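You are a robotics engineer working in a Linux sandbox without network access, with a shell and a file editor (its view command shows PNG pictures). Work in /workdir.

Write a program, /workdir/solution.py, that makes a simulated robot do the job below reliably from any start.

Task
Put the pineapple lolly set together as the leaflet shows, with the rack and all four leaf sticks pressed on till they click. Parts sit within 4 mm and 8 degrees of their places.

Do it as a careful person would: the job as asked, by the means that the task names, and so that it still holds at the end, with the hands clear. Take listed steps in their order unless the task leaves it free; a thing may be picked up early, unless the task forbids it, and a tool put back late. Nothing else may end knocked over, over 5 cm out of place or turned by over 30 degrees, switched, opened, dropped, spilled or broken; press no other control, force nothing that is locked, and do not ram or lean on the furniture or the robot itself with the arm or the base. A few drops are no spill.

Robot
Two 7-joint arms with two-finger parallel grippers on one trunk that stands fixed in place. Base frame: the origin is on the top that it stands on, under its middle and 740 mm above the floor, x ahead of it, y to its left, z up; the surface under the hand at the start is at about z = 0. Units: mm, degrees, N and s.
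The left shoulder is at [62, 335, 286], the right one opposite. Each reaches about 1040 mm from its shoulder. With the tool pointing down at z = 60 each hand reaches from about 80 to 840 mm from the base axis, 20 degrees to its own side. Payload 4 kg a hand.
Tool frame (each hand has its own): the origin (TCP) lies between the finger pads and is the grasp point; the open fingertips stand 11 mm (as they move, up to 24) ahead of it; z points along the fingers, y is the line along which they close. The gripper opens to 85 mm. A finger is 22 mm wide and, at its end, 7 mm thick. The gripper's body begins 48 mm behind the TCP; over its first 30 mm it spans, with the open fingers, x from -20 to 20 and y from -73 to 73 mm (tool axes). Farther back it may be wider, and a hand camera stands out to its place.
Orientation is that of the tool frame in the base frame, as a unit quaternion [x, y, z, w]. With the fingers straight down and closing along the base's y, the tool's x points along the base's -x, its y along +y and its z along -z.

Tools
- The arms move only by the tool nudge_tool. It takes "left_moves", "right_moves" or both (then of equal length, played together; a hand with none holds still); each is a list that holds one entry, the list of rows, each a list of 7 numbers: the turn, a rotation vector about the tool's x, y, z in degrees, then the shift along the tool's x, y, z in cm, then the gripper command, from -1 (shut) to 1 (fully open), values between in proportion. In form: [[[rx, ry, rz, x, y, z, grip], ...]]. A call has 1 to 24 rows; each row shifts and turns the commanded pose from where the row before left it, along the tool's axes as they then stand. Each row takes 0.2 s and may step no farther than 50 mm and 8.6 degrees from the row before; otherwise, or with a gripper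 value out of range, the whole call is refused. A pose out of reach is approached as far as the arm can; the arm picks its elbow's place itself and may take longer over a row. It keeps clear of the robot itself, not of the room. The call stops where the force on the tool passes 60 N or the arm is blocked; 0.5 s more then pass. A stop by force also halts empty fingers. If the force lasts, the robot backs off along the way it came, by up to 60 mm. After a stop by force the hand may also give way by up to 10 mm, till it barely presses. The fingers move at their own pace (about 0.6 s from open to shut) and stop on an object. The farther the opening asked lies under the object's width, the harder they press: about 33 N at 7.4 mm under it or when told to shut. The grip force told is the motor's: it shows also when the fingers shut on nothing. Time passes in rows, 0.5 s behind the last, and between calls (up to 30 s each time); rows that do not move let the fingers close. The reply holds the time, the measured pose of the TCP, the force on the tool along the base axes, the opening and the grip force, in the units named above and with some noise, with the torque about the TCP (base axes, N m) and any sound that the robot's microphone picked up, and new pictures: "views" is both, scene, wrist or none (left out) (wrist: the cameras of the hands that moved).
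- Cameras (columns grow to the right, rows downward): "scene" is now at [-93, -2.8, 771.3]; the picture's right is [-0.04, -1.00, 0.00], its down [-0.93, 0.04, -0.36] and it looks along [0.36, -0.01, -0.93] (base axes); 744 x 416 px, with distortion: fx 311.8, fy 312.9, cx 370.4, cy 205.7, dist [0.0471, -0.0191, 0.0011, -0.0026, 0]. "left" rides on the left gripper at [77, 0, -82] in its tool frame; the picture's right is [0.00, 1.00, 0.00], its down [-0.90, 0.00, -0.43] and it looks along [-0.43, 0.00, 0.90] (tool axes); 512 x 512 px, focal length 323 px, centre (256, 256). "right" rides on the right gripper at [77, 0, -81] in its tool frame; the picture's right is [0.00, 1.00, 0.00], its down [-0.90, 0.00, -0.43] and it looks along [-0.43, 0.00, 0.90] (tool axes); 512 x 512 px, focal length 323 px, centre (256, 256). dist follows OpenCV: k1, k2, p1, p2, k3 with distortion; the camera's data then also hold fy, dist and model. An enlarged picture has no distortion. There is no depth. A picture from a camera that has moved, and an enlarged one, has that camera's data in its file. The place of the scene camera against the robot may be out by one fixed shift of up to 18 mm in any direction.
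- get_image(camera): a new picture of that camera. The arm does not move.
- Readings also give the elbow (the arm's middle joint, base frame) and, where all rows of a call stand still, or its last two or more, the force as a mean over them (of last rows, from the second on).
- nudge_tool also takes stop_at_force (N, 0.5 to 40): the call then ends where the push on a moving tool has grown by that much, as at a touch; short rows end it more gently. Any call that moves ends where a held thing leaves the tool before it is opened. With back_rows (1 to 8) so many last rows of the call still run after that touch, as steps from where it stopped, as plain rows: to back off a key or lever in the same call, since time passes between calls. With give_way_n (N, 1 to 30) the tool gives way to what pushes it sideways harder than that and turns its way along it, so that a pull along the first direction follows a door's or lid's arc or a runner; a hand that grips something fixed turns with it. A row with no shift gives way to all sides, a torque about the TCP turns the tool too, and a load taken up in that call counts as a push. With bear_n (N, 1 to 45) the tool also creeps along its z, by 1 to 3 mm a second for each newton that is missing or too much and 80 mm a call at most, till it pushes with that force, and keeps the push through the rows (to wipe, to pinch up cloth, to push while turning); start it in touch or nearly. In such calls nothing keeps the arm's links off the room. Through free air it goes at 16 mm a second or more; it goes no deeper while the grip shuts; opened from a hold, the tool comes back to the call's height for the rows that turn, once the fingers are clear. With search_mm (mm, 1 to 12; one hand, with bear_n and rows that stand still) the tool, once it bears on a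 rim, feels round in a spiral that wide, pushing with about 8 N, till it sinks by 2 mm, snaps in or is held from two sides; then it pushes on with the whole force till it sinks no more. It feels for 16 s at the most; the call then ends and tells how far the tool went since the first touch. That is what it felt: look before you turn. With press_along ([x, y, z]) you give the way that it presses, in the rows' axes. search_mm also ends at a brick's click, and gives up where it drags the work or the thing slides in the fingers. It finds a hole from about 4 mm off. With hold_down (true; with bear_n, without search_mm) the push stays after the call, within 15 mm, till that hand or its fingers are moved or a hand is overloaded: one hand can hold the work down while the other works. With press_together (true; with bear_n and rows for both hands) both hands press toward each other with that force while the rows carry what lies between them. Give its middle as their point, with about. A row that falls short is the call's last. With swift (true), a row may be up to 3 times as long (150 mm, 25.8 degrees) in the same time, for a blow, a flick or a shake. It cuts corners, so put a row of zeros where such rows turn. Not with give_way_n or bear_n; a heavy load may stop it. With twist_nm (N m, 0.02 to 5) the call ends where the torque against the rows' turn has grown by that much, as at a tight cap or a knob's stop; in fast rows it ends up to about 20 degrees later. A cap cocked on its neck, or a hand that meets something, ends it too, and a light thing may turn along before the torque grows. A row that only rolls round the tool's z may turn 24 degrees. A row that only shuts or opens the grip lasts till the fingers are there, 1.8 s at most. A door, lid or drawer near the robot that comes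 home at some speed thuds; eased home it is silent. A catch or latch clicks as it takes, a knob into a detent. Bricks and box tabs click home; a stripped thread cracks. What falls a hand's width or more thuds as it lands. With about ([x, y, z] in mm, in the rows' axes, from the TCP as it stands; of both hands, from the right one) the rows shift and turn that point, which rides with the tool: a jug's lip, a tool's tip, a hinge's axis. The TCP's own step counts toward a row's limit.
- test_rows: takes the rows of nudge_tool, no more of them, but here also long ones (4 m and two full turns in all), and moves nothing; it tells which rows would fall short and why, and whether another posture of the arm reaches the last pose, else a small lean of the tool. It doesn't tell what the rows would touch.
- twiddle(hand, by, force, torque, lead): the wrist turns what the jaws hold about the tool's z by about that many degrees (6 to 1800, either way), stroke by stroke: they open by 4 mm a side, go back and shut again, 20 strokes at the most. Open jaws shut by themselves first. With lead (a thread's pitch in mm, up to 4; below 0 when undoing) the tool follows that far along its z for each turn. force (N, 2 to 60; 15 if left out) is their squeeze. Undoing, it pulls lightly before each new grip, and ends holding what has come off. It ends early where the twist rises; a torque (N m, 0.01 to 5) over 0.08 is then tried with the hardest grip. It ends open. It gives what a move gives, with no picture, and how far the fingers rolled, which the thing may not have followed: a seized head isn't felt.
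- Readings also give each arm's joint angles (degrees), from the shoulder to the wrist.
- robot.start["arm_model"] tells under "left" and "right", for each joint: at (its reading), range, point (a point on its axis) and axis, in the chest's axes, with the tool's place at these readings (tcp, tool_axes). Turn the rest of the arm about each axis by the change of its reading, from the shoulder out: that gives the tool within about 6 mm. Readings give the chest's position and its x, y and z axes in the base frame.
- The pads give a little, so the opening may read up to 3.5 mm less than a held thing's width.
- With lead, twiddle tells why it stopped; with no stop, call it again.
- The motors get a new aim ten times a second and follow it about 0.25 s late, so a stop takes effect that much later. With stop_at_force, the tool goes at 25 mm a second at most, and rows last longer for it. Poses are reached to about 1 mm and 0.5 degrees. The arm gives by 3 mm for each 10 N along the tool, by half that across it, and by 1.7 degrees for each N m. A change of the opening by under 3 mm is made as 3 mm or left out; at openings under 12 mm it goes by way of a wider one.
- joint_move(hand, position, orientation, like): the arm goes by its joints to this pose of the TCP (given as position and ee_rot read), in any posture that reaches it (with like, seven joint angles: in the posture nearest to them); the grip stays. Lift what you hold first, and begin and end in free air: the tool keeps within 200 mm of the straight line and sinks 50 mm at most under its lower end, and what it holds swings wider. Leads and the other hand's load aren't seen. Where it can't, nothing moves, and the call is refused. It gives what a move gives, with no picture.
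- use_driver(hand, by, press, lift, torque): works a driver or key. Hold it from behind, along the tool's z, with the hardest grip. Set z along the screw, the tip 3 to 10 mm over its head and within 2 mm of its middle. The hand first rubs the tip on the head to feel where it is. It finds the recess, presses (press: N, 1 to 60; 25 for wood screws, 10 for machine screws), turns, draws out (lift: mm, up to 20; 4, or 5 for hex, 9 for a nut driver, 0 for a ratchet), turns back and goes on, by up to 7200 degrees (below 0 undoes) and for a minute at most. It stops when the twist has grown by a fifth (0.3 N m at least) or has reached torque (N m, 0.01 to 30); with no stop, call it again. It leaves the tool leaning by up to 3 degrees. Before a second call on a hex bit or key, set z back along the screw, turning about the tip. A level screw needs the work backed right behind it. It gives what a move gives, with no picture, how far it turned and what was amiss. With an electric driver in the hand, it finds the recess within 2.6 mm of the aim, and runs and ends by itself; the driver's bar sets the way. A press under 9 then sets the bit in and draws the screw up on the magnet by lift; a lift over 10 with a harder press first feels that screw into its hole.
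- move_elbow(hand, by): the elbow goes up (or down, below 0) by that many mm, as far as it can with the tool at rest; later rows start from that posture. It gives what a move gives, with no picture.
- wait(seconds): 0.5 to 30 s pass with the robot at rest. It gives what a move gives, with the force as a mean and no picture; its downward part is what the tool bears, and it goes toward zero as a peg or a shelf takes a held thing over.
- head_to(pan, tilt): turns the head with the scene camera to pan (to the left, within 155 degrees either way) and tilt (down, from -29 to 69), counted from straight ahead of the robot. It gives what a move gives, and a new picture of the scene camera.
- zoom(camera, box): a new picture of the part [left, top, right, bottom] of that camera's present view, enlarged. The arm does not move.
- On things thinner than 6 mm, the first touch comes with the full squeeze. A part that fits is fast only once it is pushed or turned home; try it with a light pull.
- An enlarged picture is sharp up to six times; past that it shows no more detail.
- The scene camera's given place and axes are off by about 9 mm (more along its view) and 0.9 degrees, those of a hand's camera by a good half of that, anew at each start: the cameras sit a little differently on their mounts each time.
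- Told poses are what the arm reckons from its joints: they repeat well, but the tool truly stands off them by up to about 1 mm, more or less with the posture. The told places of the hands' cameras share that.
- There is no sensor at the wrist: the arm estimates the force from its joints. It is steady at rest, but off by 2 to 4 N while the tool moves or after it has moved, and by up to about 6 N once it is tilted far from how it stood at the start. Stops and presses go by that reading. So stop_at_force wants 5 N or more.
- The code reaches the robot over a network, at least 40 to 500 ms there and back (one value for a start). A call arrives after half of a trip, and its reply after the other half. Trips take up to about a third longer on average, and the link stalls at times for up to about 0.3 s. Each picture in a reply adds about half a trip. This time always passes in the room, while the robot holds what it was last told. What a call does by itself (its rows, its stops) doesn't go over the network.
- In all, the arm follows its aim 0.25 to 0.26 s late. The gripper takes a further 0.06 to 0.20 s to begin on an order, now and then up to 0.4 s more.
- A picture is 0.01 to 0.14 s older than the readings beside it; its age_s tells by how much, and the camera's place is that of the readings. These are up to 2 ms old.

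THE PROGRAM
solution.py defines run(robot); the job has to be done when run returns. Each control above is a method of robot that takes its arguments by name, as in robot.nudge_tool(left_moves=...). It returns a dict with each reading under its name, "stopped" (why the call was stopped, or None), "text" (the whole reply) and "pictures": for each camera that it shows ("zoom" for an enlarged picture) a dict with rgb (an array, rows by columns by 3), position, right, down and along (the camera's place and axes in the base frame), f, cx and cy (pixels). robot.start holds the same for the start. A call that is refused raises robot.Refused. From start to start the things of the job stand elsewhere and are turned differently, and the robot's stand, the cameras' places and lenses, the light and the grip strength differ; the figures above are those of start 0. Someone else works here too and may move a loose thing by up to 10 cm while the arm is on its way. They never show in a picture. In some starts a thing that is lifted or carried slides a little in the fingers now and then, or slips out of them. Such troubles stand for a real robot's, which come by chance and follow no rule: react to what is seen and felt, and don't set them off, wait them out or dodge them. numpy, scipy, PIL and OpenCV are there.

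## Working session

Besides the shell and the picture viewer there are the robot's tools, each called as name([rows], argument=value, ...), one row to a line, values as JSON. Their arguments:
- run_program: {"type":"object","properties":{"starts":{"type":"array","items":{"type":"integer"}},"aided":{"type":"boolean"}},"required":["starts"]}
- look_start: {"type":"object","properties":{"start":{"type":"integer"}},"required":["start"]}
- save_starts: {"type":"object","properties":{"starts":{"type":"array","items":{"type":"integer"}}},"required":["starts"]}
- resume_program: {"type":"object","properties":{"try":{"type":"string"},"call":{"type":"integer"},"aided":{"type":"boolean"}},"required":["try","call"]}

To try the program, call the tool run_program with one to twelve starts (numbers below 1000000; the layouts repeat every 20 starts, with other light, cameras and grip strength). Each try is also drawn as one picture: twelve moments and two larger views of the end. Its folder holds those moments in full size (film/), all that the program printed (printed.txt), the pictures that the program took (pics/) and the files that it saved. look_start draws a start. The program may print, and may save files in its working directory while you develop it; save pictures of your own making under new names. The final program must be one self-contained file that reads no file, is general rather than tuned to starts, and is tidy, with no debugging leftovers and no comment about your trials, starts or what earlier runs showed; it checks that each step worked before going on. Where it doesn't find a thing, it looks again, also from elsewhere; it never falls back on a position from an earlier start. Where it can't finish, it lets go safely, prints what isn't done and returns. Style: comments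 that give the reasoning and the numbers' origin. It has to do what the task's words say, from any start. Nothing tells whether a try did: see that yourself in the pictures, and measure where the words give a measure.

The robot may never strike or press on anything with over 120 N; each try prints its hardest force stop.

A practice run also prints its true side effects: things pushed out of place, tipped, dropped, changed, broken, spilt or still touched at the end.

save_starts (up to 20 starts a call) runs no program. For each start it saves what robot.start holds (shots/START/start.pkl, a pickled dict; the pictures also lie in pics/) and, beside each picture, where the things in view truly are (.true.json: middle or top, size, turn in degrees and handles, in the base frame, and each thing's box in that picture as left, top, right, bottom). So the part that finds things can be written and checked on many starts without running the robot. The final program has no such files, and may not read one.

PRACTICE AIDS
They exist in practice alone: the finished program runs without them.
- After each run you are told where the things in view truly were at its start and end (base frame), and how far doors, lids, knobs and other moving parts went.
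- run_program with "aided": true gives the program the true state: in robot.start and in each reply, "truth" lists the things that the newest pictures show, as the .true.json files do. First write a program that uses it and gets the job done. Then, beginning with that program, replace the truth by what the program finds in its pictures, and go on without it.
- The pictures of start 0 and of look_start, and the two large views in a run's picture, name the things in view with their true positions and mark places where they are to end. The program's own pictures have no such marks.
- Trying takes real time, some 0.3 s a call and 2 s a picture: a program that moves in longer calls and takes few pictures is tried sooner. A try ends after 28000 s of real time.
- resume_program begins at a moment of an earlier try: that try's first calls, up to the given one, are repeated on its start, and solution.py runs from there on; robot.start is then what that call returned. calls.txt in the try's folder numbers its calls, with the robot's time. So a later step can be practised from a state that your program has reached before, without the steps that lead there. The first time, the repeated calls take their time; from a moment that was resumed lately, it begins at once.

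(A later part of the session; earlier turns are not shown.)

```bash
cd /workdir && ls && ls src tmp | head -80 && wc -l src/*.py && cat build.py
```

```text
build.py
dataset.py
kin.py
lg.sh
meas.py
meas2.py
meas3.py
mont.py
pic.py
pics
plib.py
probe_lib.py
runs
shots
solution.py
src
start0
summ.py
t_held.py
t_held2.py
t_held3.py
t_hov.py
t_lie.py
t_ov.py
t_peg.py
t_peg2.py
t_peg3.py
t_plan.py
t_prof.py
t_prof2.py
t_rack.py
t_rel.py
t_vis.py
tmp
src:
a_head.py
b_vision.py
c_arm.py
d_job.py
x_drop.py
z_dev.py

tmp:
cal9.npy
cfg.py
held.pkl
hov.jpg
m.jpg
m.png
m2.jpg
model9.py
p3.py
probe.py
probe2.py
prof.py
s0.png
s1.png
s2.png
sheet0.jpg
sheet1.jpg
src_019
stemw.py
top0.png
top13.png
top16.png
top3.png
top5.png
top8.png
  144 src/a_head.py
  441 src/b_vision.py
  228 src/c_arm.py
  689 src/d_job.py
   24 src/x_drop.py
   52 src/z_dev.py
 1578 total
import sys,re
src=''.join(open(f'/workdir/src/{f}.py').read() for f in ('a_head','b_vision','c_arm','d_job'))
if 'final' in sys.argv:
    src=re.sub(r'^ *note(_reply)?\(.*\n','',src,flags=re.M)
else:
    src+=open('/workdir/src/z_dev.py').read()
    for f in sys.argv[1:]: src+=open(f).read()
compile(src,'s','exec'); open('/workdir/solution.py','w').write(src)
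```

```bash
cd /workdir && cat src/a_head.py src/c_arm.py
```

```text
"""Put the pineapple lolly set together: rack onto the stand, four moulds into the rack, a leaf stick onto each.

The head camera finds the parts roughly. A wrist camera then measures each part by fitting its known outline to the
edges in a picture: where it stands, how it sits in the fingers, and where its seat is. Held part and seat are
measured with the same camera, so that most of that camera's error cancels. Presses go by force and are confirmed by
the click. Units are mm, degrees and N; a pose is a 4 x 4 matrix in the base frame unless it says otherwise.
"""
import itertools

import cv2
import numpy as np
from scipy.ndimage import gaussian_filter1d
from scipy.optimize import least_squares, minimize
from scipy.spatial import cKDTree
from scipy.spatial.transform import Rotation

# The set, as measured in close wrist pictures. A part's origin lies on its axis: in the top face of the stand's foot,
# in the top face of the rack's disc, in the mould's rim, and level with the upper edge of the stick's cap.
STAND_RADIUS, FOOT_TOP, SHOULDER_TOP, PEG_TOP = 76.0, 9.0, 44.0, 70.0
PEG_HALF, PEG_TOP_HALF, PEG_CHAMFER = 5.0, 3.0, 2.0
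RACK_RADIUS, RACK_THICK, HUB_RADIUS, HUB_HEIGHT = 74.9, 5.0, 13.0, 19.0
HOLE_OFFSET, HOLE_RADIUS = 46.0, 21.9  # the four holes lie on the diagonals of the hub's square
RIM_RADIUS, BORE_RADIUS, MOULD_LENGTH = 20.9, 18.0, 72.0
CAP_RADIUS, CAP_THICK, CAP_DOME = 23.0, 2.5, 2.5
CROWN_RADIUS, CROWN_HEIGHT, STEM_LENGTH = 15.0, 38.0, 57.5
HOLDER_RADIUS, HOLDER_TOP, TRAY_FLOOR, TRAY_RIM = 9.0, 58.0, 4.0, 12.0
# The convex turned bodies that they are made of, as (height, radius).
MOULD_BODY = np.array([(0, RIM_RADIUS), (-30, 21.3), (-42, 21.3), (-52, 20.4), (-62, 18.2), (-MOULD_LENGTH, 15.0)])
CAP_BODY = np.array([(CAP_DOME, 15.0), (0, CAP_RADIUS), (-CAP_THICK, CAP_RADIUS), (-8, 16.0)])
STEM_BODY = np.array([(-8, 3.7), (-52, 3.7), (-STEM_LENGTH, 2.0)])
CROWN_BODY = np.array([(CAP_DOME, 10.0), (20, 13.0), (32, 12.0), (CROWN_HEIGHT, 4.0)])
DISC_BODY = np.array([(0, RACK_RADIUS), (-RACK_THICK, RACK_RADIUS)])
HUB_BODY = np.array([(HUB_HEIGHT, HUB_RADIUS), (0, HUB_RADIUS)])
BODIES = {'rack': (DISC_BODY, HUB_BODY), 'mould': (MOULD_BODY,), 'stick': (CAP_BODY, STEM_BODY, CROWN_BODY)}

# Height of each origin while the part waits on its tray, and once it is in its place.
WAITING = {'stand': FOOT_TOP, 'rack': TRAY_FLOOR + RACK_THICK, 'mould': TRAY_FLOOR + MOULD_LENGTH, 'stick': 65.5}
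SEATED = {'rack': SHOULDER_TOP + RACK_THICK, 'mould': FOOT_TOP + MOULD_LENGTH, 'stick': FOOT_TOP + MOULD_LENGTH + CAP_THICK}
# How far each part reaches above and below its origin, and what the jaws read when they have it (hub, rim, crown).
ABOVE = {'rack': HUB_HEIGHT, 'mould': 0.0, 'stick': CROWN_HEIGHT}
BELOW = {'rack': RACK_THICK, 'mould': MOULD_LENGTH, 'stick': STEM_LENGTH}
GRIP_WIDTH = {'rack': 26.0, 'mould': 41.0, 'stick': 24.5}

LEAFLET_HALF, LEAFLET_DEPTH, LEAFLET_TOP = 210.0, 190.0, 265.0  # it leans away from the robot, against the wall
TABLE_MIDDLE = np.array([290.0, 50.0, 30.0])  # of the part of the table between the robot and the leaflet
RIGHT_WALL = -500.0  # no camera has it in view; it is 165 or more outside the right shoulder
# The tallest thing, a seated crown, ends at 124. A shelf at about 740 hangs over the wrist, which rides 310 above
# the TCP and is 45 thick, so the hands travel between these two.
TALLEST, TRAVEL_HEIGHT, PARK_HEIGHT = 125.0, 200.0, 260.0
WRIST_TO_TCP = 310.0
CAMERA, CAMERA_PITCH = np.array([77.0, 0.0, -82.0]), 25.5  # in the tool frame, and how far it looks toward the fingers

X, Y, Z = np.eye(3)


class Trouble(Exception):
    """A step did not work; the job takes stock and tries it again."""


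# ---------------------------------------------------------------- geometry

def turn(axis, degrees):
    return Rotation.from_rotvec(np.asarray(axis) * degrees, degrees=True).as_matrix()


def turn_of(matrix):
    return Rotation.from_matrix(matrix).as_rotvec(degrees=True)


def frame(origin=(0, 0, 0), axes=np.eye(3)):
    pose = np.eye(4)
    pose[:3, :3], pose[:3, 3] = axes, origin
    return pose


def upright(place, height, yaw=0.0):
    return frame([place[0], place[1], height], turn(Z, yaw))


def shifted(pose, by):
    return frame(pose[:3, 3] + by, pose[:3, :3])


def stepped(pose, step):
    """The pose after a shift and a turn (six numbers) along its own axes."""
    return pose @ frame(step[:3], turn(np.asarray(step[3:]), 1.0))


def carry(pose, points):
    return np.asarray(points) @ pose[:3, :3].T + pose[:3, 3]


def inverse(pose):
    return np.linalg.inv(pose)


def unit(vectors):
    return vectors / np.maximum(np.linalg.norm(vectors, axis=-1, keepdims=True), 1e-9)


def wrapped(degrees, period=360.0):
    return (degrees + period / 2) % period - period / 2


def bearing(vector):
    return np.degrees(np.arctan2(vector[1], vector[0]))


def yaw_of(pose):
    """Taken from the y axis, which stays level when the tool leans."""
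    return wrapped(bearing(pose[:2, 1]) - 90)


def tilt_of(pose):
    return np.degrees(np.arccos(np.clip(pose[2, 2], -1, 1)))


def framed(origin, axis, across):
    """The frame whose z is `axis`, with its y as near to `across` as may be."""
    x = unit(np.cross(across, axis))
    return frame(origin, np.column_stack([x, np.cross(axis, x), axis]))


def spun(pose, yaw):
    """A nearly upright pose, turned about its own z to that yaw."""
    return framed(pose[:3, 3], pose[:3, 2], turn(Z, yaw) @ Y)


def apart(a, b):
    """Distance and angle between two poses."""
    return np.linalg.norm(a[:3, 3] - b[:3, 3]), np.linalg.norm(turn_of(a[:3, :3].T @ b[:3, :3]))


def spokes(count):
    angles = np.linspace(0, 2 * np.pi, count, endpoint=False)
    return np.column_stack([np.cos(angles), np.sin(angles), np.zeros(count)])


def pointing_down(yaw=0.0, lean=0.0):
    """Tool axes with the camera on the side opposite `yaw`; a lean moves the wrist toward `yaw`."""
    return turn(Z, yaw) @ turn(Y, lean) @ np.diag([-1.0, 1.0, -1.0])


HOLES = HOLE_OFFSET * spokes(8)[1::2]


# ---------------------------------------------------------------- the arms

def fingertip(opening):
    """How far the tips stand ahead of the TCP: 11 when open and 24 when shut, on an arc."""
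    return 24 - 13 * (opening / 85) ** 2.4


def hand_pieces(opening):
    """Points throughout each of the fingers, their links, the gripper, the wrist and the camera (tool frame)."""
    half, pieces = opening / 2, []
    for box in [(-11, 11, half, half + 8, -20, fingertip(opening)), (-11, 11, half + 5, half + 14, -20, 0),
                (-18, 18, half + 3, half + 30, -48, -22), (-20, 20, 0, max(half + 31, 63), -78, -48),
                (-42, 42, 0, 42, -330, -80), (50, 95, 0, 47, -110, -72)]:
        axes = [np.linspace(low, high, int(np.ceil((high - low) / 14)) + 1) for low, high in np.reshape(box, (3, 2))]
        points = np.stack(np.meshgrid(*axes), -1).reshape(-1, 3)
        pieces += [points, points * [1, -1, 1]]
    return pieces


def hand_shape(opening):
    return np.vstack(hand_pieces(opening))


class Chain:
    """One arm's kinematics. The two arms mirror each other, and read alike in mirrored postures."""

    def __init__(self, start, side):
        model, chest = start['arm_model'][side], frame(start['chest position'], np.array(start['chest axes']).T)
        self.sign = 1 if side == 'left' else -1
        self.at, self.limits = np.array(model['at']), np.array(model['range'])
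        self.points, self.axes = carry(chest, model['point']), unit(np.array(model['axis']) @ chest[:3, :3].T)
        self.tool = chest @ frame(model['tcp'], Rotation.from_matrix(np.array(model['tool_axes']).T).as_matrix())
        self.shoulder = self.points[1]

    def forward(self, joints):
        """The tool's pose, and how it changes with each joint (turns weighed as over a lever of 200 mm)."""
        turns = Rotation.from_rotvec(self.axes * (joints - self.at)[:, None], degrees=True).as_matrix()
        moved, points, axes = np.eye(4), [], []
        for matrix, point, axis in zip(turns, self.points, self.axes):
            points.append(carry(moved, point))
            axes.append(moved[:3, :3] @ axis)
            moved = moved @ frame(point - matrix @ point, matrix)
        pose, axes = moved @ self.tool, np.array(axes)
        return pose, np.radians(np.vstack([np.cross(axes, pose[:3, 3] - points).T, 200 * axes.T]))

    def heading(self, point):
        return bearing(np.asarray(point[:2]) - self.shoulder[:2])

    def solve(self, pose, swivel):
        """The joints for a pose with the elbow up and the third joint at `swivel` (below 0: elbow outward)."""
        heading = self.heading(pose[:3, 3] - WRIST_TO_TCP * pose[:3, 2])
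        joints = np.array([-self.sign * heading, 25, swivel, 110, 0, 50, 180 - self.sign * (yaw_of(pose) - heading) % 360])
        free = [0, 1, 3, 4, 5, 6]
        for _ in range(25):
            reached, slopes = self.forward(joints)
            error = np.append(pose[:3, 3] - reached[:3, 3], 200 * np.radians(turn_of(pose[:3, :3] @ reached[:3, :3].T)))
            if np.linalg.norm(error) < 0.5:
                return wrapped(joints)
            slopes = slopes[:, free]
            change = np.linalg.solve(slopes.T @ slopes + 0.01 * np.eye(6), slopes.T @ error)
            joints[free] += change * min(1, 20 / abs(change).max())
        return None

    def posture(self, pose, least_roll=-60):
        """Joints for the pose with room to spare, the elbow as upright as may be (a wall is near); or None.

        The last joint ends just where the camera faces the shoulder, and swinging the elbow out eases it. It is kept
        over `least_roll`, so that a straight move between two such postures does not turn it through that end.
        """
        # With the elbow at its ends the wrist is 243 and 735 from the shoulder.
        if not 252 < np.linalg.norm(pose[:3, 3] - WRIST_TO_TCP * pose[:3, 2] - self.shoulder) < 700:
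            return None
        spare = np.array([10, 10, 10, 2.5, 15, 8, 14])
        for swivel in (-5, -15, -25, -35):
            joints = self.solve(pose, swivel)
            if (joints is not None and joints[6] > least_roll and joints[5] > 8
                    and (abs(joints - self.limits.mean(1)) < np.ptp(self.limits, axis=1) / 2 - spare).all()):
                return joints
        return None

    def route(self, start, goal, depth=2):
        """Postures to pass through, so that the tool keeps near its straight line while the joints run evenly."""
        middle = (start + goal) / 2
        wanted = (self.forward(start)[0][:3, 3] + self.forward(goal)[0][:3, 3]) / 2
        off = wanted - self.forward(middle)[0][:3, 3]
        if depth == 0 or (abs(off[2]) < 22 and np.linalg.norm(off) < 60):
            return [goal]
        for _ in range(4):
            reached, slopes = self.forward(middle)
            middle = middle + np.linalg.pinv(slopes[:5]) @ np.append(wanted - reached[:3, 3], [0, 0])
            middle = middle.clip(self.limits[:, 0] + 3, self.limits[:, 1] - 3)
        return self.route(start, middle, depth - 1) + self.route(middle, goal, depth - 1)


class Hand:
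    """One arm with its gripper and camera."""

    def __init__(self, robot, side):
        self.robot, self.side = robot, side
        self.chain = Chain(robot.start, side)
        self.reply = robot.start
        self.aim = self.pose  # rows count from the commanded pose, which the measured one misses by half a millimetre
        self.opening = self.width
        self.mount = None
        self.parked = False
        # What it holds, that part's pose in the tool frame, the reading of the jaws on it, and where it came from.
        self.kind = self.held = self.held_width = self.source = None

    @property
    def pose(self):
        return frame(self.reply[self.side + '_position'], Rotation.from_quat(self.reply[self.side + '_ee_rot']).as_matrix())

    @property
    def width(self):
        return self.reply[self.side + '_width']

    def look(self, at=None, span=None):
        """A picture; enlarged to `span` mm around the point `at` if that is given."""
        mount = np.zeros(6) if self.mount is None else self.mount
        fingers = [carry(self.pose, piece) for piece in hand_pieces(self.width)[:6]]
        picture = Picture(self.robot.get_image(camera=self.side)['pictures'][self.side], mount, fingers)
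        return picture if at is None else self.closer(picture, at, span)

    def closer(self, picture, at, span):
        half = int(np.clip(span / 2 / picture.pixel_size(at), 43, 250))  # 43: six times, past which nothing is gained
        left, top = (int(value) for value in np.clip(picture.project(at) - half, 0, picture.size - 2 * half))
        reply = self.robot.zoom(camera=self.side, box=[left, top, left + 2 * half, top + 2 * half])
        return Picture(reply['pictures']['zoom'], self.mount)

    def play(self, rows, **options):
        grip = float(np.clip(self.opening / 42.5 - 1, -1, 1))
        self.parked = False
        try:
            self.reply = self.robot.nudge_tool(**{self.side + '_moves': [[[*map(float, row), grip] for row in rows]]}, **options)
        except self.robot.Refused as refusal:
            raise Trouble(f'the {self.side} arm refused a move: {refusal}') from None
        note_reply(self)

    def heard_click(self):
        return any(line.startswith('heard') and ('snap' in line or 'click' in line) for line in self.reply['text'].splitlines())

    def feel(self):
        """Bear down and feel round for the way in. Returns whether it clicked."""
        self.play([np.zeros(6)] * 2, bear_n=10, search_mm=4, press_along=(-Z @ self.pose[:3, :3]).tolist())
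        self.aim = self.pose
        return self.heard_click()

    def advance(self, goal, step=30.0, force=None):
        """Go straight toward a pose, by `step` mm a row. Returns why it stopped short (or None) and if it clicked."""
        clicked = False
        while True:
            start = self.aim
            way, spin = goal[:3, 3] - start[:3, 3], turn_of(start[:3, :3].T @ goal[:3, :3])
            count = max(1, int(np.ceil(max(np.linalg.norm(way) / step, np.linalg.norm(spin) / 8))))
            now = min(count, 24)
            rows = [[*spin / count, *(start[:3, :3] @ turn(spin, i / count)).T @ way / count / 10] for i in range(now)]
            self.play(rows, **({'stop_at_force': force} if force else {}))
            clicked |= self.heard_click()
            self.aim = frame(start[:3, 3] + way * now / count, start[:3, :3] @ turn(spin, now / count))
            if self.reply['stopped']:
                self.aim = self.pose
            if self.reply['stopped'] or now == count:
                return self.reply['stopped'], clicked

    def move(self, goal, step=30.0, within=3.0, force=None):
        """Go to a pose through free air, and make sure of being there."""
        for _ in range(3):
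            stopped, _ = self.advance(goal, step, force)
            if stopped:
                raise Trouble(f'the {self.side} arm was {stopped}')
            distance, angle = apart(self.pose, goal)
            if distance < within and angle < 2:
                return
            self.play([np.zeros(6)])  # the arm may still have been on its way
            self.aim = self.pose
        raise Trouble(f'the {self.side} arm fell short by {distance:.0f} mm')

    def rise(self, height=TRAVEL_HEIGHT, step=30.0):
        if self.pose[2, 3] < height - 3:
            self.move(shifted(self.aim, (height - self.aim[2, 3]) * Z), step, within=6)

    def swing(self, goal):
        """Go by the joints to a pose high above the table, which also puts the elbow where it was planned."""
        joints = self.chain.posture(goal, least_roll=-180)
        if joints is None:
            raise Trouble(f'the {self.side} arm has no posture for {goal[:3, 3].round()}')
        for like in self.chain.route(np.array(self.reply[self.side + '_joint angles']), joints):
            pose = goal if like is joints else self.chain.forward(like)[0]
            self.parked = False
            try:
                self.reply = self.robot.joint_move(hand=self.side, position=pose[:3, 3].tolist(), like=like.tolist(),
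                                                   orientation=Rotation.from_matrix(pose[:3, :3]).as_quat().tolist())
            except self.robot.Refused as refusal:
                raise Trouble(f'the {self.side} arm refused a move: {refusal}') from None
            note_reply(self)
            self.aim = self.pose if self.reply['stopped'] else pose
            if self.reply['stopped']:
                raise Trouble(f'the {self.side} arm was {self.reply["stopped"]}')

    def grip(self, opening):
        self.opening = opening
        self.play([np.zeros(6)])

    def holds(self):
        return self.kind is not None and abs(self.width - self.held_width) < 5

    def holds_from_side(self):
        return abs(self.held[2, 2]) < 0.6  # more than 53 degrees between the tool's axis and the part's

    def check_hold(self):
        if not self.holds():
            raise Trouble(f'the {self.kind} has left the fingers')

    def close_on(self, kind, part, pose, width):
        """Go gently to the pose and shut the jaws on a part that is `width` wide there."""
        stopped, _ = self.advance(pose, 5, force=7)
        if stopped and apart(self.pose, pose)[0] > 3.5:
            raise Trouble(f'the fingers met something on their way to the {kind}')
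        self.grip(0)
        if abs(self.width - width) > 4.5:
            raise Trouble(f'the {kind} is not in the fingers (they read {self.width:.0f} mm)')
        self.kind, self.held, self.held_width, self.source = kind, inverse(self.pose) @ part, self.width, part[:2, 3]

    def let_go(self):
        self.kind = None
        self.grip(min(max(self.width, 20) + 13, 85))
```

```bash
cd /workdir && sed -n 1,420p src/d_job.py
```

```text
# ---------------------------------------------------------------- the job

OPEN = {'rack': 50.0, 'mould': 60.0, 'stick': 48.0}  # the jaws as they come down round a part
# Leans of the tool against a part's axis, the best first. Near the shoulders only a leaning tool reaches; a stick is
# taken with the camera leant out, so that it sees the stem past the cap.
LEANS = {'rack': (0, 10, 20, 28), 'mould': (0, 15, 25, 33, 40), 'stick': (-20, -28, -12, 0, 10, 20, 28)}
HOVER = {'rack': PEG_TOP - SHOULDER_TOP + 9, 'mould': MOULD_LENGTH + 9, 'stick': STEM_LENGTH + 7}  # over its seat, still clear
# A part that lies is taken from the side, well below its rim or cap, which stays free for the other hand:
# heights along its axis, and its width there.
SIDE_GRASP = {'mould': ((-42, -50), 42.0), 'stick': ((-28, -36), 7.4)}
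COMES_AFTER = {'mould': None, 'stick': 'mould'}  # what a hole has before it gets that part
GUARD = 10  # a stop by force for moves close to things, well over the 4 N that the force reading wanders by


def grasp(kind, part, lean):
    """The tool's pose that takes a part from its top: jaws along the part's y axis, leaning about it."""
    tip = fingertip(GRIP_WIDTH[kind]) * np.cos(np.radians(lean)) + 11 * abs(np.sin(np.radians(lean)))
    # The tips stop 2 short of the rack's disc or the cap's dome, and 20 below a mould's rim, which is 11 over the rack.
    height = tip + {'rack': 2.0, 'mould': -20.0, 'stick': CAP_DOME + 1.5}[kind]
    return part @ frame(height * Z, pointing_down(0, lean))


def before_grasp(kind, part, lean, gap=12.0):
    """The grasp drawn back along the part's axis, until the fingertips are about `gap` short of its top."""
    pose = grasp(kind, part, lean)
    return shifted(pose, (ABOVE[kind] + 20 + gap - (inverse(part) @ pose)[2, 3]) * part[:3, 2])


def side_grasp(kind, part, height, lean, flip):
    """The tool's pose that takes a lying part from above, with level jaws and the tips 7 past its axis."""
    axis = part[:3, 2]
    across = unit(np.cross(Z, axis))
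    along = turn(across, lean) @ np.cross(across, axis)
    return framed(carry(part, height * Z) + (7 - fingertip(SIDE_GRASP[kind][1])) * along, along, flip * across)


def view_pose(point, axes, distance, row=0.0):
    """The tool's pose with these axes that has `point` at that distance from the camera, `row` degrees above its axis."""
    pitch = np.radians(CAMERA_PITCH - row)
    return frame(point - axes @ (CAMERA + distance * np.array([-np.sin(pitch), 0, np.cos(pitch)])), axes)


class Job:
    def __init__(self, robot):
        self.robot = robot
        self.hands = [Hand(robot, 'left'), Hand(robot, 'right')]
        self.stand = self.leaflet = None
        self.peg_seen = False
        self.head_shift = np.zeros(3)  # what the head camera's places need to agree with the wrist camera's
        self.loose = {'rack': [], 'mould': [], 'stick': []}
        self.holders = []
        self.rack_on = False
        self.slots = [None] * 4  # what each hole has got last: None, 'mould' or 'stick'
        self.troubles = 0  # since a part last went into its place

    # ---- room to move

    def slot_place(self, slot):
        return carry(self.stand, HOLES[slot])[:2]

    def from_stand(self, place):
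        return np.linalg.norm(place[:2] - self.stand[:2, 3])

    def obstacles(self, but=None):
        """Everything on the table as upright cylinders (x, y, radius, top), except the parts at `but`."""
        things = [(*self.stand[:2, 3], STAND_RADIUS, SEATED['rack'] if self.rack_on else FOOT_TOP)]
        things += [(*place, HOLDER_RADIUS, HOLDER_TOP) for place in self.holders]
        parts = [(kind, place, WAITING[kind]) for kind, places in self.loose.items() for place in places]
        parts += [(kind, self.slot_place(slot), SEATED[kind]) for slot, kind in enumerate(self.slots) if kind]
        parts.append(('hub', self.stand[:2, 3], PEG_TOP))
        for kind, place, height in parts:
            if but is None or np.linalg.norm(place - but[:2]) > 15:
                shapes = {'rack': [(RACK_RADIUS, 0), (HUB_RADIUS, HUB_HEIGHT)], 'mould': [(RIM_RADIUS, 0)],
                          'stick': [(CAP_RADIUS, CAP_DOME), (CROWN_RADIUS, CROWN_HEIGHT)], 'hub': [(HUB_RADIUS, 0)]}[kind]
                things += [(*place, radius, height + top) for radius, top in shapes]
        # The robot's own mast and the columns that carry its shoulders.
        things += [(0, 0, 60, 900)] + [(*hand.chain.points[0, :2], 50, 330) for hand in self.hands]
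        return np.array(things)

    def clearance(self, points, but=None):
        """The least distance of these points from the things, the leaflet, the wall behind it and the wall on the right."""
        things = self.obstacles(but)
        beside = np.linalg.norm(points[:, None, :2] - things[:, :2], axis=2) - things[:, 2]
        gap = np.maximum(beside, points[:, 2:] - things[:, 3]).min()
        local = carry(inverse(self.leaflet), points)
        sheet = np.maximum(local @ unit(np.array([-LEAFLET_TOP, 0, LEAFLET_DEPTH])) - 10, abs(local[:, 1]) - LEAFLET_HALF - 15)
        return min(gap, sheet.min(), LEAFLET_DEPTH - 15 - local[:, 0].max(), points[:, 1].min() - RIGHT_WALL)

    def yaws(self, hand, place, offsets=(45, 60, 30, 75, 90, 18, 105, 120, 135, 150, 165)):
        """Tool yaws at a place, as offsets from the arm's own heading; unless given, the easiest for the wrist first."""
        return [hand.chain.heading(place) + hand.chain.sign * offset for offset in offsets]

    def hands_for(self, place):
        """The empty hands, the one on that side first. Once a camera is calibrated, a hand without that is left out."""
        ready = [hand for hand in self.hands if hand.mount is not None] or self.hands
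        return sorted((hand for hand in ready if not hand.kind), key=lambda hand: -hand.chain.sign * (place[1] - self.stand[1, 3]))

    def other(self, hand):
        return self.hands[1 - self.hands.index(hand)]

    def park(self, hand):
        """Out of the other hand's way and the head's view. The right hand stays near its shoulder's line: a wall is close."""
        if hand.parked:
            return
        middle = 0.0 if self.stand is None else self.stand[1, 3]
        side = max(middle + 390, 400) if hand.side == 'left' else np.clip(middle - 380, -400, -325)
        hand.rise()
        hand.swing(frame([360, side, PARK_HEIGHT], pointing_down(self.yaws(hand, [360, side])[0])))
        hand.parked = True

    def park_both(self):
        for hand in sorted(self.hands, key=lambda hand: hand.pose[2, 3]):
            self.park(hand)

    # ---- finding things

    def known_shapes(self, kind, margin):
        """What has a part's colour without being a loose part: the leaflet's drawings, and parts seated or held."""
        sheet = [[share * LEAFLET_DEPTH, side * (LEAFLET_HALF + 15), share * LEAFLET_TOP]
                 for share in np.linspace(0.01, 1, 12) for side in np.linspace(-1, 1, 13)]
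        poses = [hand.pose @ hand.held for hand in self.hands if hand.kind == kind]
        if kind == 'rack':
            poses += [upright(self.stand[:2, 3], SEATED[kind])] * self.rack_on
        else:
            poses += [upright(self.slot_place(slot), SEATED[kind]) for slot, last in enumerate(self.slots) if last in (kind, 'stick')]
        return [carry(self.leaflet, sheet)] + [shape for pose in poses for shape in part_shapes(kind, pose, margin)]

    def places_in(self, picture, kind, height, margin):
        patches = colour_patches(picture, kind, self.known_shapes(kind, margin))
        return [picture.at_height(patch.mean(0), height)[:2] for patch in patches]

    def survey(self):
        """With the arms aside, find the stand, the leaflet and the loose parts with the head camera."""
        self.park_both()
        pan, tilt = ((8, 63), (8, 63), (-6, 58), (22, 58))[self.troubles % 4]
        wide = Picture(self.robot.head_to(pan=pan, tilt=tilt)['pictures']['scene'])
        middle = wide.project(TABLE_MIDDLE)
        half = wide.size * 0.29  # some 1200 by 650 of the table, which is nearly all of it
        box = [int(value) for value in (*(middle - half).clip(0), *np.minimum(middle + half, wide.size))]
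        picture = Picture(self.robot.zoom(camera='scene', box=box)['pictures']['zoom'])
        picture.pose = shifted(picture.pose, self.head_shift)
        self.leaflet = find_leaflet(picture)
        kind = 'rack' if self.rack_on else 'stand'
        near, reach = (self.stand[:2, 3], 130) if self.peg_seen else (TABLE_MIDDLE, 330)
        places = round_places(picture, kind, near, reach, SEATED.get(kind, FOOT_TOP), step=2.5)
        if places and (self.stand is None or self.from_stand(places[0]) > 20):
            self.stand = upright(places[0], FOOT_TOP, 0 if self.stand is None else yaw_of(self.stand))
        if self.stand is None or self.leaflet is None:
            raise Trouble('the stand and the leaflet are not both in sight')
        for kind, height in (('rack', WAITING['rack']), ('mould', WAITING['mould'] - 30), ('stick', WAITING['stick'] + 8)):
            # The head camera is too far off to tell parts on the set from those seated in it.
            self.loose[kind] = [place for place in self.places_in(picture, kind, height, 18)
                                if not self.rack_on or self.from_stand(place) > STAND_RADIUS + 5]
        self.holders = self.holders or list(self.loose['stick'])
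        note('survey', self.stand, self.leaflet, self.loose)

    def go_to_see(self, hand, point, distance, row=12.0, lean=0.0, offset=45.0):
        """Bring the camera over a point, with the hand above everything on the table. Returns whether it could."""
        for extra in (0, 40, 80):
            for yaw in self.yaws(hand, point, offset + np.array([0, 20, -20, 40])):
                pose = view_pose(point, pointing_down(yaw, lean), distance + extra, row)
                pose[2, 3] = max(pose[2, 3], TALLEST + 40)
                if self.clearance(carry(pose, hand_shape(85))) > 15 and hand.chain.posture(pose) is not None:
                    self.park(self.other(hand))
                    hand.rise(min(pose[2, 3], TRAVEL_HEIGHT))
                    hand.swing(pose)
                    return True
        return False

    def look_round(self, point):
        """Wrist pictures of a point from two or three sides."""
        for hand in self.hands_for(point):
            hand.grip(85)
            pictures = [hand.look() for offset in (25, 90, 155) if self.go_to_see(hand, point, 225, 3, offset=offset)]
            if len(pictures) > 1:
                return pictures
        raise Trouble(f'no hand can look round {point[:2].round()}')

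    def search(self, kind):
        """Go over the table with the wrist cameras for a part that is hidden from the head."""
        middle = self.stand[1, 3]
        for x, y in ((400, 0), (150, 0), (400, -220), (170, -220), (300, -430), (400, 220), (170, 220), (300, 430)):
            point = np.array([x, max(middle + y, RIGHT_WALL + 110), 25.0])
            hand = next((hand for hand in self.hands_for(point) if self.go_to_see(hand, point, 290, 8)), None)
            if hand and (places := self.places_in(hand.look(), kind, 25.0, 8)):
                self.loose[kind] = places
                return
        raise Trouble(f'no loose {kind} is to be found')

    def calibrate(self, hand, place, height):
        """Find how the wrist camera sits on its mount, from views of the rack with the hand turned, raised and leant."""
        views, rack = [], None
        for offset, distance, row, lean in ((35, 240, 8, 0), (35, 310, 8, 0), (100, 250, 12, 0), (165, 260, 8, 0), (45, 250, 12, 22)):
            if not self.go_to_see(hand, np.append(place, height), distance, row, lean, offset):
                continue
            picture = hand.look()
            places = round_places(picture, 'rack', place, 50 if views else 130, height)
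            if not places:
                raise Trouble('the rack is not where it was seen')
            yaw = rack_yaw(picture, upright(places[0], height))
            if views:
                yaw = yaw_of(rack) + wrapped(yaw - yaw_of(rack), 90)
            pose, support = fit([picture], 'rack', upright(places[0], height, yaw), (10, 10, 15, 2, 2, 10), reaches=(8, 6, 4, 2, 1))
            note('calibrate', pose, support)
            if support > 0.4:
                views.append((picture, find_edges(picture, 'rack', pose, 1.0, False)))
                rack = upright(pose[:2, 3], height, yaw_of(pose))
                place = rack[:2, 3]
        if len(views) < 4:
            raise Trouble('too few clear views of the rack')
        mount, rack, left_over = fit_mount(views, rack)
        note('mount', hand.side, mount, rack, left_over)
        if left_over > 1.2:  # pixels
            raise Trouble('the rack did not keep still between the views')
        hand.mount = mount
        return rack

    def see_stand(self, hand, picture, reach):
        """Bring the bare stand's pose up to date: the foot tells where it is, and the peg how it is turned."""
        for place in [self.stand[:2, 3], *round_places(picture, 'stand', self.stand[:2, 3], reach, FOOT_TOP)]:
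            foot, support = fit([picture], 'stand', upright(place, FOOT_TOP), STANDING)
            if support < 0.3:
                continue
            pose, support = find_peg(hand.closer(picture, np.append(foot[:2, 3], 57), 50), foot[:2, 3])
            note('peg', pose, support)
            if support > 0.55:
                self.stand, self.peg_seen = pose, True
                return
        raise Trouble('the stand and its peg are not to be made out')

    def see_set(self, pictures):
        """Bring the stand's pose up to date from the rack on it. Returns the rack as it was measured."""
        pose, support = fit(pictures, 'rack', shifted(self.stand, (SEATED['rack'] - FOOT_TOP) * Z), RACK_FLAT)
        note('set', pose, support)
        if support < 0.5 or self.from_stand(pose[:2, 3]) > 4:
            found = find_standing(pictures[0], 'rack', self.stand[:2, 3], 110, SEATED['rack'])
            if not found and support < 0.2:
                raise Trouble('the set is not where it was')
            pose = found[0] if found else pose
        self.stand = upright(pose[:2, 3], FOOT_TOP, yaw_of(self.stand) + wrapped(yaw_of(pose) - yaw_of(self.stand), 90))
        return pose

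    def inspect(self):
        """Look the set over from several sides. Whatever is on it without sitting right counts as loose from then on."""
        pictures = self.look_round(np.append(self.stand[:2, 3], SEATED['mould']))
        rack = self.see_set(pictures)
        for slot, kind in enumerate(self.slots):
            if kind is None:
                continue
            seat = upright(self.slot_place(slot), SEATED[kind] + rack[2, 3] - SEATED['rack'])
            top = carry(seat, 19.5 * spokes(40))  # on the rim or the cap; a stick that lies there may hide a rim
            filled = np.nanmean([sample(np.maximum(picture.mask[kind], picture.mask['stick']), picture.project(top)[None])
                                 for picture in pictures])
            pose, support = fit(pictures, kind, seat, (6, 6, 5, 0.01, 0.01, 0.01), reaches=(7, 5, 3, 1.5, 1))
            off = pose[:3, 3] - seat[:3, 3]
            note('inspect', kind, off, filled, support)
            # The play in a hole is under 2 mm and the task allows 4.
            if filled < 0.4 or kind == 'stick' and (support < 0.25 or np.linalg.norm(off[:2]) > 3.2 or off[2] > 3.2):
                self.slots[slot] = COMES_AFTER[kind]
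        for kind in ('mould', 'stick'):
            strays = [place for picture in pictures for place in self.places_in(picture, kind, 65.0, 6)]
            for place in strays:  # seen from two sides at least, and new
                if (self.from_stand(place) < STAND_RADIUS + 45 and sum(np.linalg.norm(place - each) < 45 for each in strays) > 1
                        and all(np.linalg.norm(place - each) > 45 for each in self.loose[kind])):
                    self.loose[kind].append(place)
        note('inspected', self.slots, self.loose)

    # ---- taking a part

    def seat(self, kind, slot):
        return np.append(self.stand[:2, 3] if kind == 'rack' else self.slot_place(slot), SEATED[kind])

    def carry_height(self, kind):
        """The height of a part's origin that takes its lower end over what stands on the table."""
        return BELOW[kind] + (TALLEST if 'stick' in self.slots else WAITING['stick'] + CROWN_HEIGHT) + 15

    def look_pose(self, kind, held, target):
        """Where the hand waits with its part above the other things, and its camera sees the seat past that part."""
        pose = shifted(target @ inverse(held), (self.carry_height(kind) - target[2, 3]) * Z)
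        # The held part fills the picture from its lower end down; what is to be seen lies some degrees above that.
        point, radius, beyond = {'rack': (np.append(self.stand[:2, 3], PEG_TOP), RACK_RADIUS, 6),
                                 'mould': (np.append(self.stand[:2, 3], SEATED['rack']), MOULD_BODY[-1, 1], 13),
                                 'stick': (target[:3, 3], 0, 9)}[kind]
        end = carry(held, -BELOW[kind] * Z) + radius * X - CAMERA
        row = min(CAMERA_PITCH + np.degrees(np.arctan2(end[0], end[2])) + beyond, 31)
        near, far = (view_pose(point, pose[:3, :3], distance, row)[:3, 3] for distance in (0, 1))
        return frame(near + (far - near) * (pose[2, 3] - near[2]) / (far - near)[2], pose[:3, :3])

    def plan_place(self, hand, kind, held, slot):
        """The part's pose in its seat, turned so that the arm reaches it and the fingers find room; or None."""
        seat, shape = self.seat(kind, slot), hand_shape(GRIP_WIDTH[kind] + 12)
        yaws = [yaw - yaw_of(inverse(held)) for yaw in self.yaws(hand, seat)]
        if kind == 'rack':
            yaws = [yaw + wrapped(yaw_of(self.stand) - yaw, 90) for yaw in yaws]
        for room in (5, 1):
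            for yaw in yaws:
                target = frame(seat, turn(Z, yaw))
                poses = [target @ inverse(held), self.look_pose(kind, held, target)]
                load = carry(poses[1] @ held, {'rack': RACK_RADIUS}.get(kind, CAP_RADIUS) * spokes(12) - BELOW[kind] * Z)
                if (self.clearance(carry(poses[0], shape), but=seat) > room
                        and self.clearance(np.vstack([carry(poses[1], shape), load])) > room
                        and all(hand.chain.posture(pose) is not None for pose in poses)):
                    return target
        return None

    def plan_grasp(self, kind, part, slot):
        """Hand, yaw and lean for taking a nearly upright part: the first that reaches both it and its seat; or None."""
        shape, place = hand_shape(OPEN[kind]), part[:2, 3]
        for room, hand, lean in itertools.product((10, 3), self.hands_for(place), LEANS[kind]):
            for yaw in self.yaws(hand, place):
                pose = grasp(kind, spun(part, yaw), lean)
                if (self.clearance(carry(pose, shape), but=place) > room
                        and all(hand.chain.posture(shifted(pose, up * Z)) is not None for up in (0, 100))):
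                    held = inverse(pose) @ (part if kind == 'rack' else spun(part, yaw))
                    if self.plan_place(hand, kind, held, slot) is not None:
                        return hand, yaw, lean
                    if kind != 'rack':  # a round part goes in at any yaw, so another one will do no better
                        break
        return None

    def come_over(self, hand, pose):
        """Swing to high over a grasp."""
        above = shifted(pose, max(80, TALLEST + 40 - pose[2, 3]) * Z)
        if apart(hand.pose, above)[0] > 40 or apart(hand.pose, above)[1] > 30:
            self.park(self.other(hand))
            hand.rise(above[2, 3])
            hand.swing(above)

    def take_upright(self, kind, part, slot, see):
        """Take a part from its top. `see` finds it again in a picture near its last pose, as it may have been moved."""
        plan = self.plan_grasp(kind, part, slot)
        if plan is None:
            raise Trouble(f'no hand can take the {kind} at {part[:2, 3].round()}')
        hand, yaw, lean = plan
        self.come_over(hand, grasp(kind, spun(part, yaw), lean))
        hand.opening = OPEN[kind]
        hand.move(before_grasp(kind, spun(part, yaw), lean, gap=55))
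        for _ in range(3):
            hand.move(before_grasp(kind, spun(part, yaw), lean), step=5, force=GUARD)
            earlier, part = part, see(hand.look(), part)
            if part is None:
                raise Trouble(f'the {kind} is no longer where it was seen')
            if apart(earlier, part)[0] < 3:
                break
        hand.close_on(kind, part if kind == 'rack' else spun(part, yaw), grasp(kind, spun(part, yaw), lean), GRIP_WIDTH[kind])
        return hand

    def plan_side_grasps(self, kind, part):
        """The hands and tool poses that can take a lying part, those with the most room first."""
        heights, width = SIDE_GRASP[kind]
        shape, place, plans = hand_shape(width + 16), part[:2, 3], []
        floor = min(points[:, 2].min() for points in part_shapes(kind, part))
        for hand, lean, height, flip in itertools.product(self.hands_for(place), (0, -15, 15, -30), heights, (1, -1)):
            pose = side_grasp(kind, part, height, lean, flip)
            points = carry(pose, shape)
            room = self.clearance(points, but=place)
            if (room > -4 and points[:, 2].min() > floor + 1.5
                    and all(hand.chain.posture(shifted(pose, up * Z), -180) is not None for up in (0, TRAVEL_HEIGHT - pose[2, 3]))):
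                plans.append((min(room, 8), hand, pose))
        return [plan[1:] for plan in sorted(plans, key=lambda plan: -plan[0])]

    def take_lying(self, kind, part):
        """Take a fallen mould or stick from the side, and lift it clear."""
        plans, width = self.plan_side_grasps(kind, part), SIDE_GRASP[kind][1]
        if not plans:
            raise Trouble(f'no hand can take the {kind} that lies at {part[:2, 3].round()}')
        hand, pose = plans[2 * max(self.troubles - 1, 0) % len(plans)]  # after a miss, another way
        self.come_over(hand, pose)
        hand.opening = width + 16
        hand.move(shifted(pose, 55 * Z))
        hand.close_on(kind, part, pose, width)
        # The jaws have put the part's axis in their middle plane.
        hand.held = framed(hand.held[:3, 3] * [1, 0, 1], unit(hand.held[:3, 2] * [1, 0, 1]), Y)
        hand.rise(step=15)
        hand.check_hold()
        return hand

    def plan_hand_over(self, giver, slot):
        """Both tools lean outward, with the part between them and its top toward the taker.

        Returns the giver's pose, and the spin of the part and the lean with which the other hand takes it.
        """
        kind, taker, shape = giver.kind, self.other(giver), hand_shape(OPEN[giver.kind])
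        giving = carry(inverse(giver.held), hand_shape(giver.width + 13))  # in the part's frame
        for lean in LEANS[kind]:
            if self.plan_place(taker, kind, inverse(grasp(kind, np.eye(4), lean)), slot) is None:
                continue
            spins = [spin for spin in (90, -90, 60, -60, 120, -120, 30, -30, 150, -150, 0, 180)
                     if cKDTree(giving).query(carry(grasp(kind, upright((0, 0), 0, spin), lean), shape))[0].min() > 11]
            for x, outward, tilt in itertools.product((330, 270, 390), (90, 65, 115), (45, 30, 60)):
                across = np.cross(turn(Z, giver.chain.sign * outward) @ X, Z)
                place = [x, np.clip(self.stand[1, 3], -30, 100), 230.0]
                part = min((framed(place, turn(across, tilt) @ Z, flip * across) for flip in (1, -1)),
                           key=lambda pose: (pose @ inverse(giver.held))[2, 2])  # the giver comes from above
                given = part @ inverse(giver.held)
                if not spins or self.clearance(carry(part, giving)) < 15 or giver.chain.posture(given, -180) is None:
                    continue
                for spin in spins:
                    taken = stepped(part, [0, 0, 0, 0, 0, spin])
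                    if all(taker.chain.posture(pose) is not None and self.clearance(carry(pose, shape)) > 15
                           for pose in (grasp(kind, taken, lean), before_grasp(kind, taken, lean, gap=70))):
                        return given, spin, lean
        raise Trouble(f'the hands find no way to pass the {kind}')

    def hand_over(self, giver, slot):
        """Pass a part that is held from the side to the other hand, which takes it from its top as usual."""
        kind, taker = giver.kind, self.other(giver)
        given, spin, lean = self.plan_hand_over(giver, slot)
        self.park(taker)
        taker.grip(OPEN[kind])
        giver.swing(given)
        part = stepped(given @ giver.held, [0, 0, 0, 0, 0, spin])
        taker.swing(before_grasp(kind, part, lean, gap=70))
        taker.move(before_grasp(kind, part, lean), step=5, force=GUARD)
        giver.grip(0)
        giver.check_hold()
        seen, support = fit([taker.look()], kind, part, (3, 3, 2, 2, 2, 0.01), whole=True)
        note('held', kind, inverse(part) @ seen, seen, support)
```

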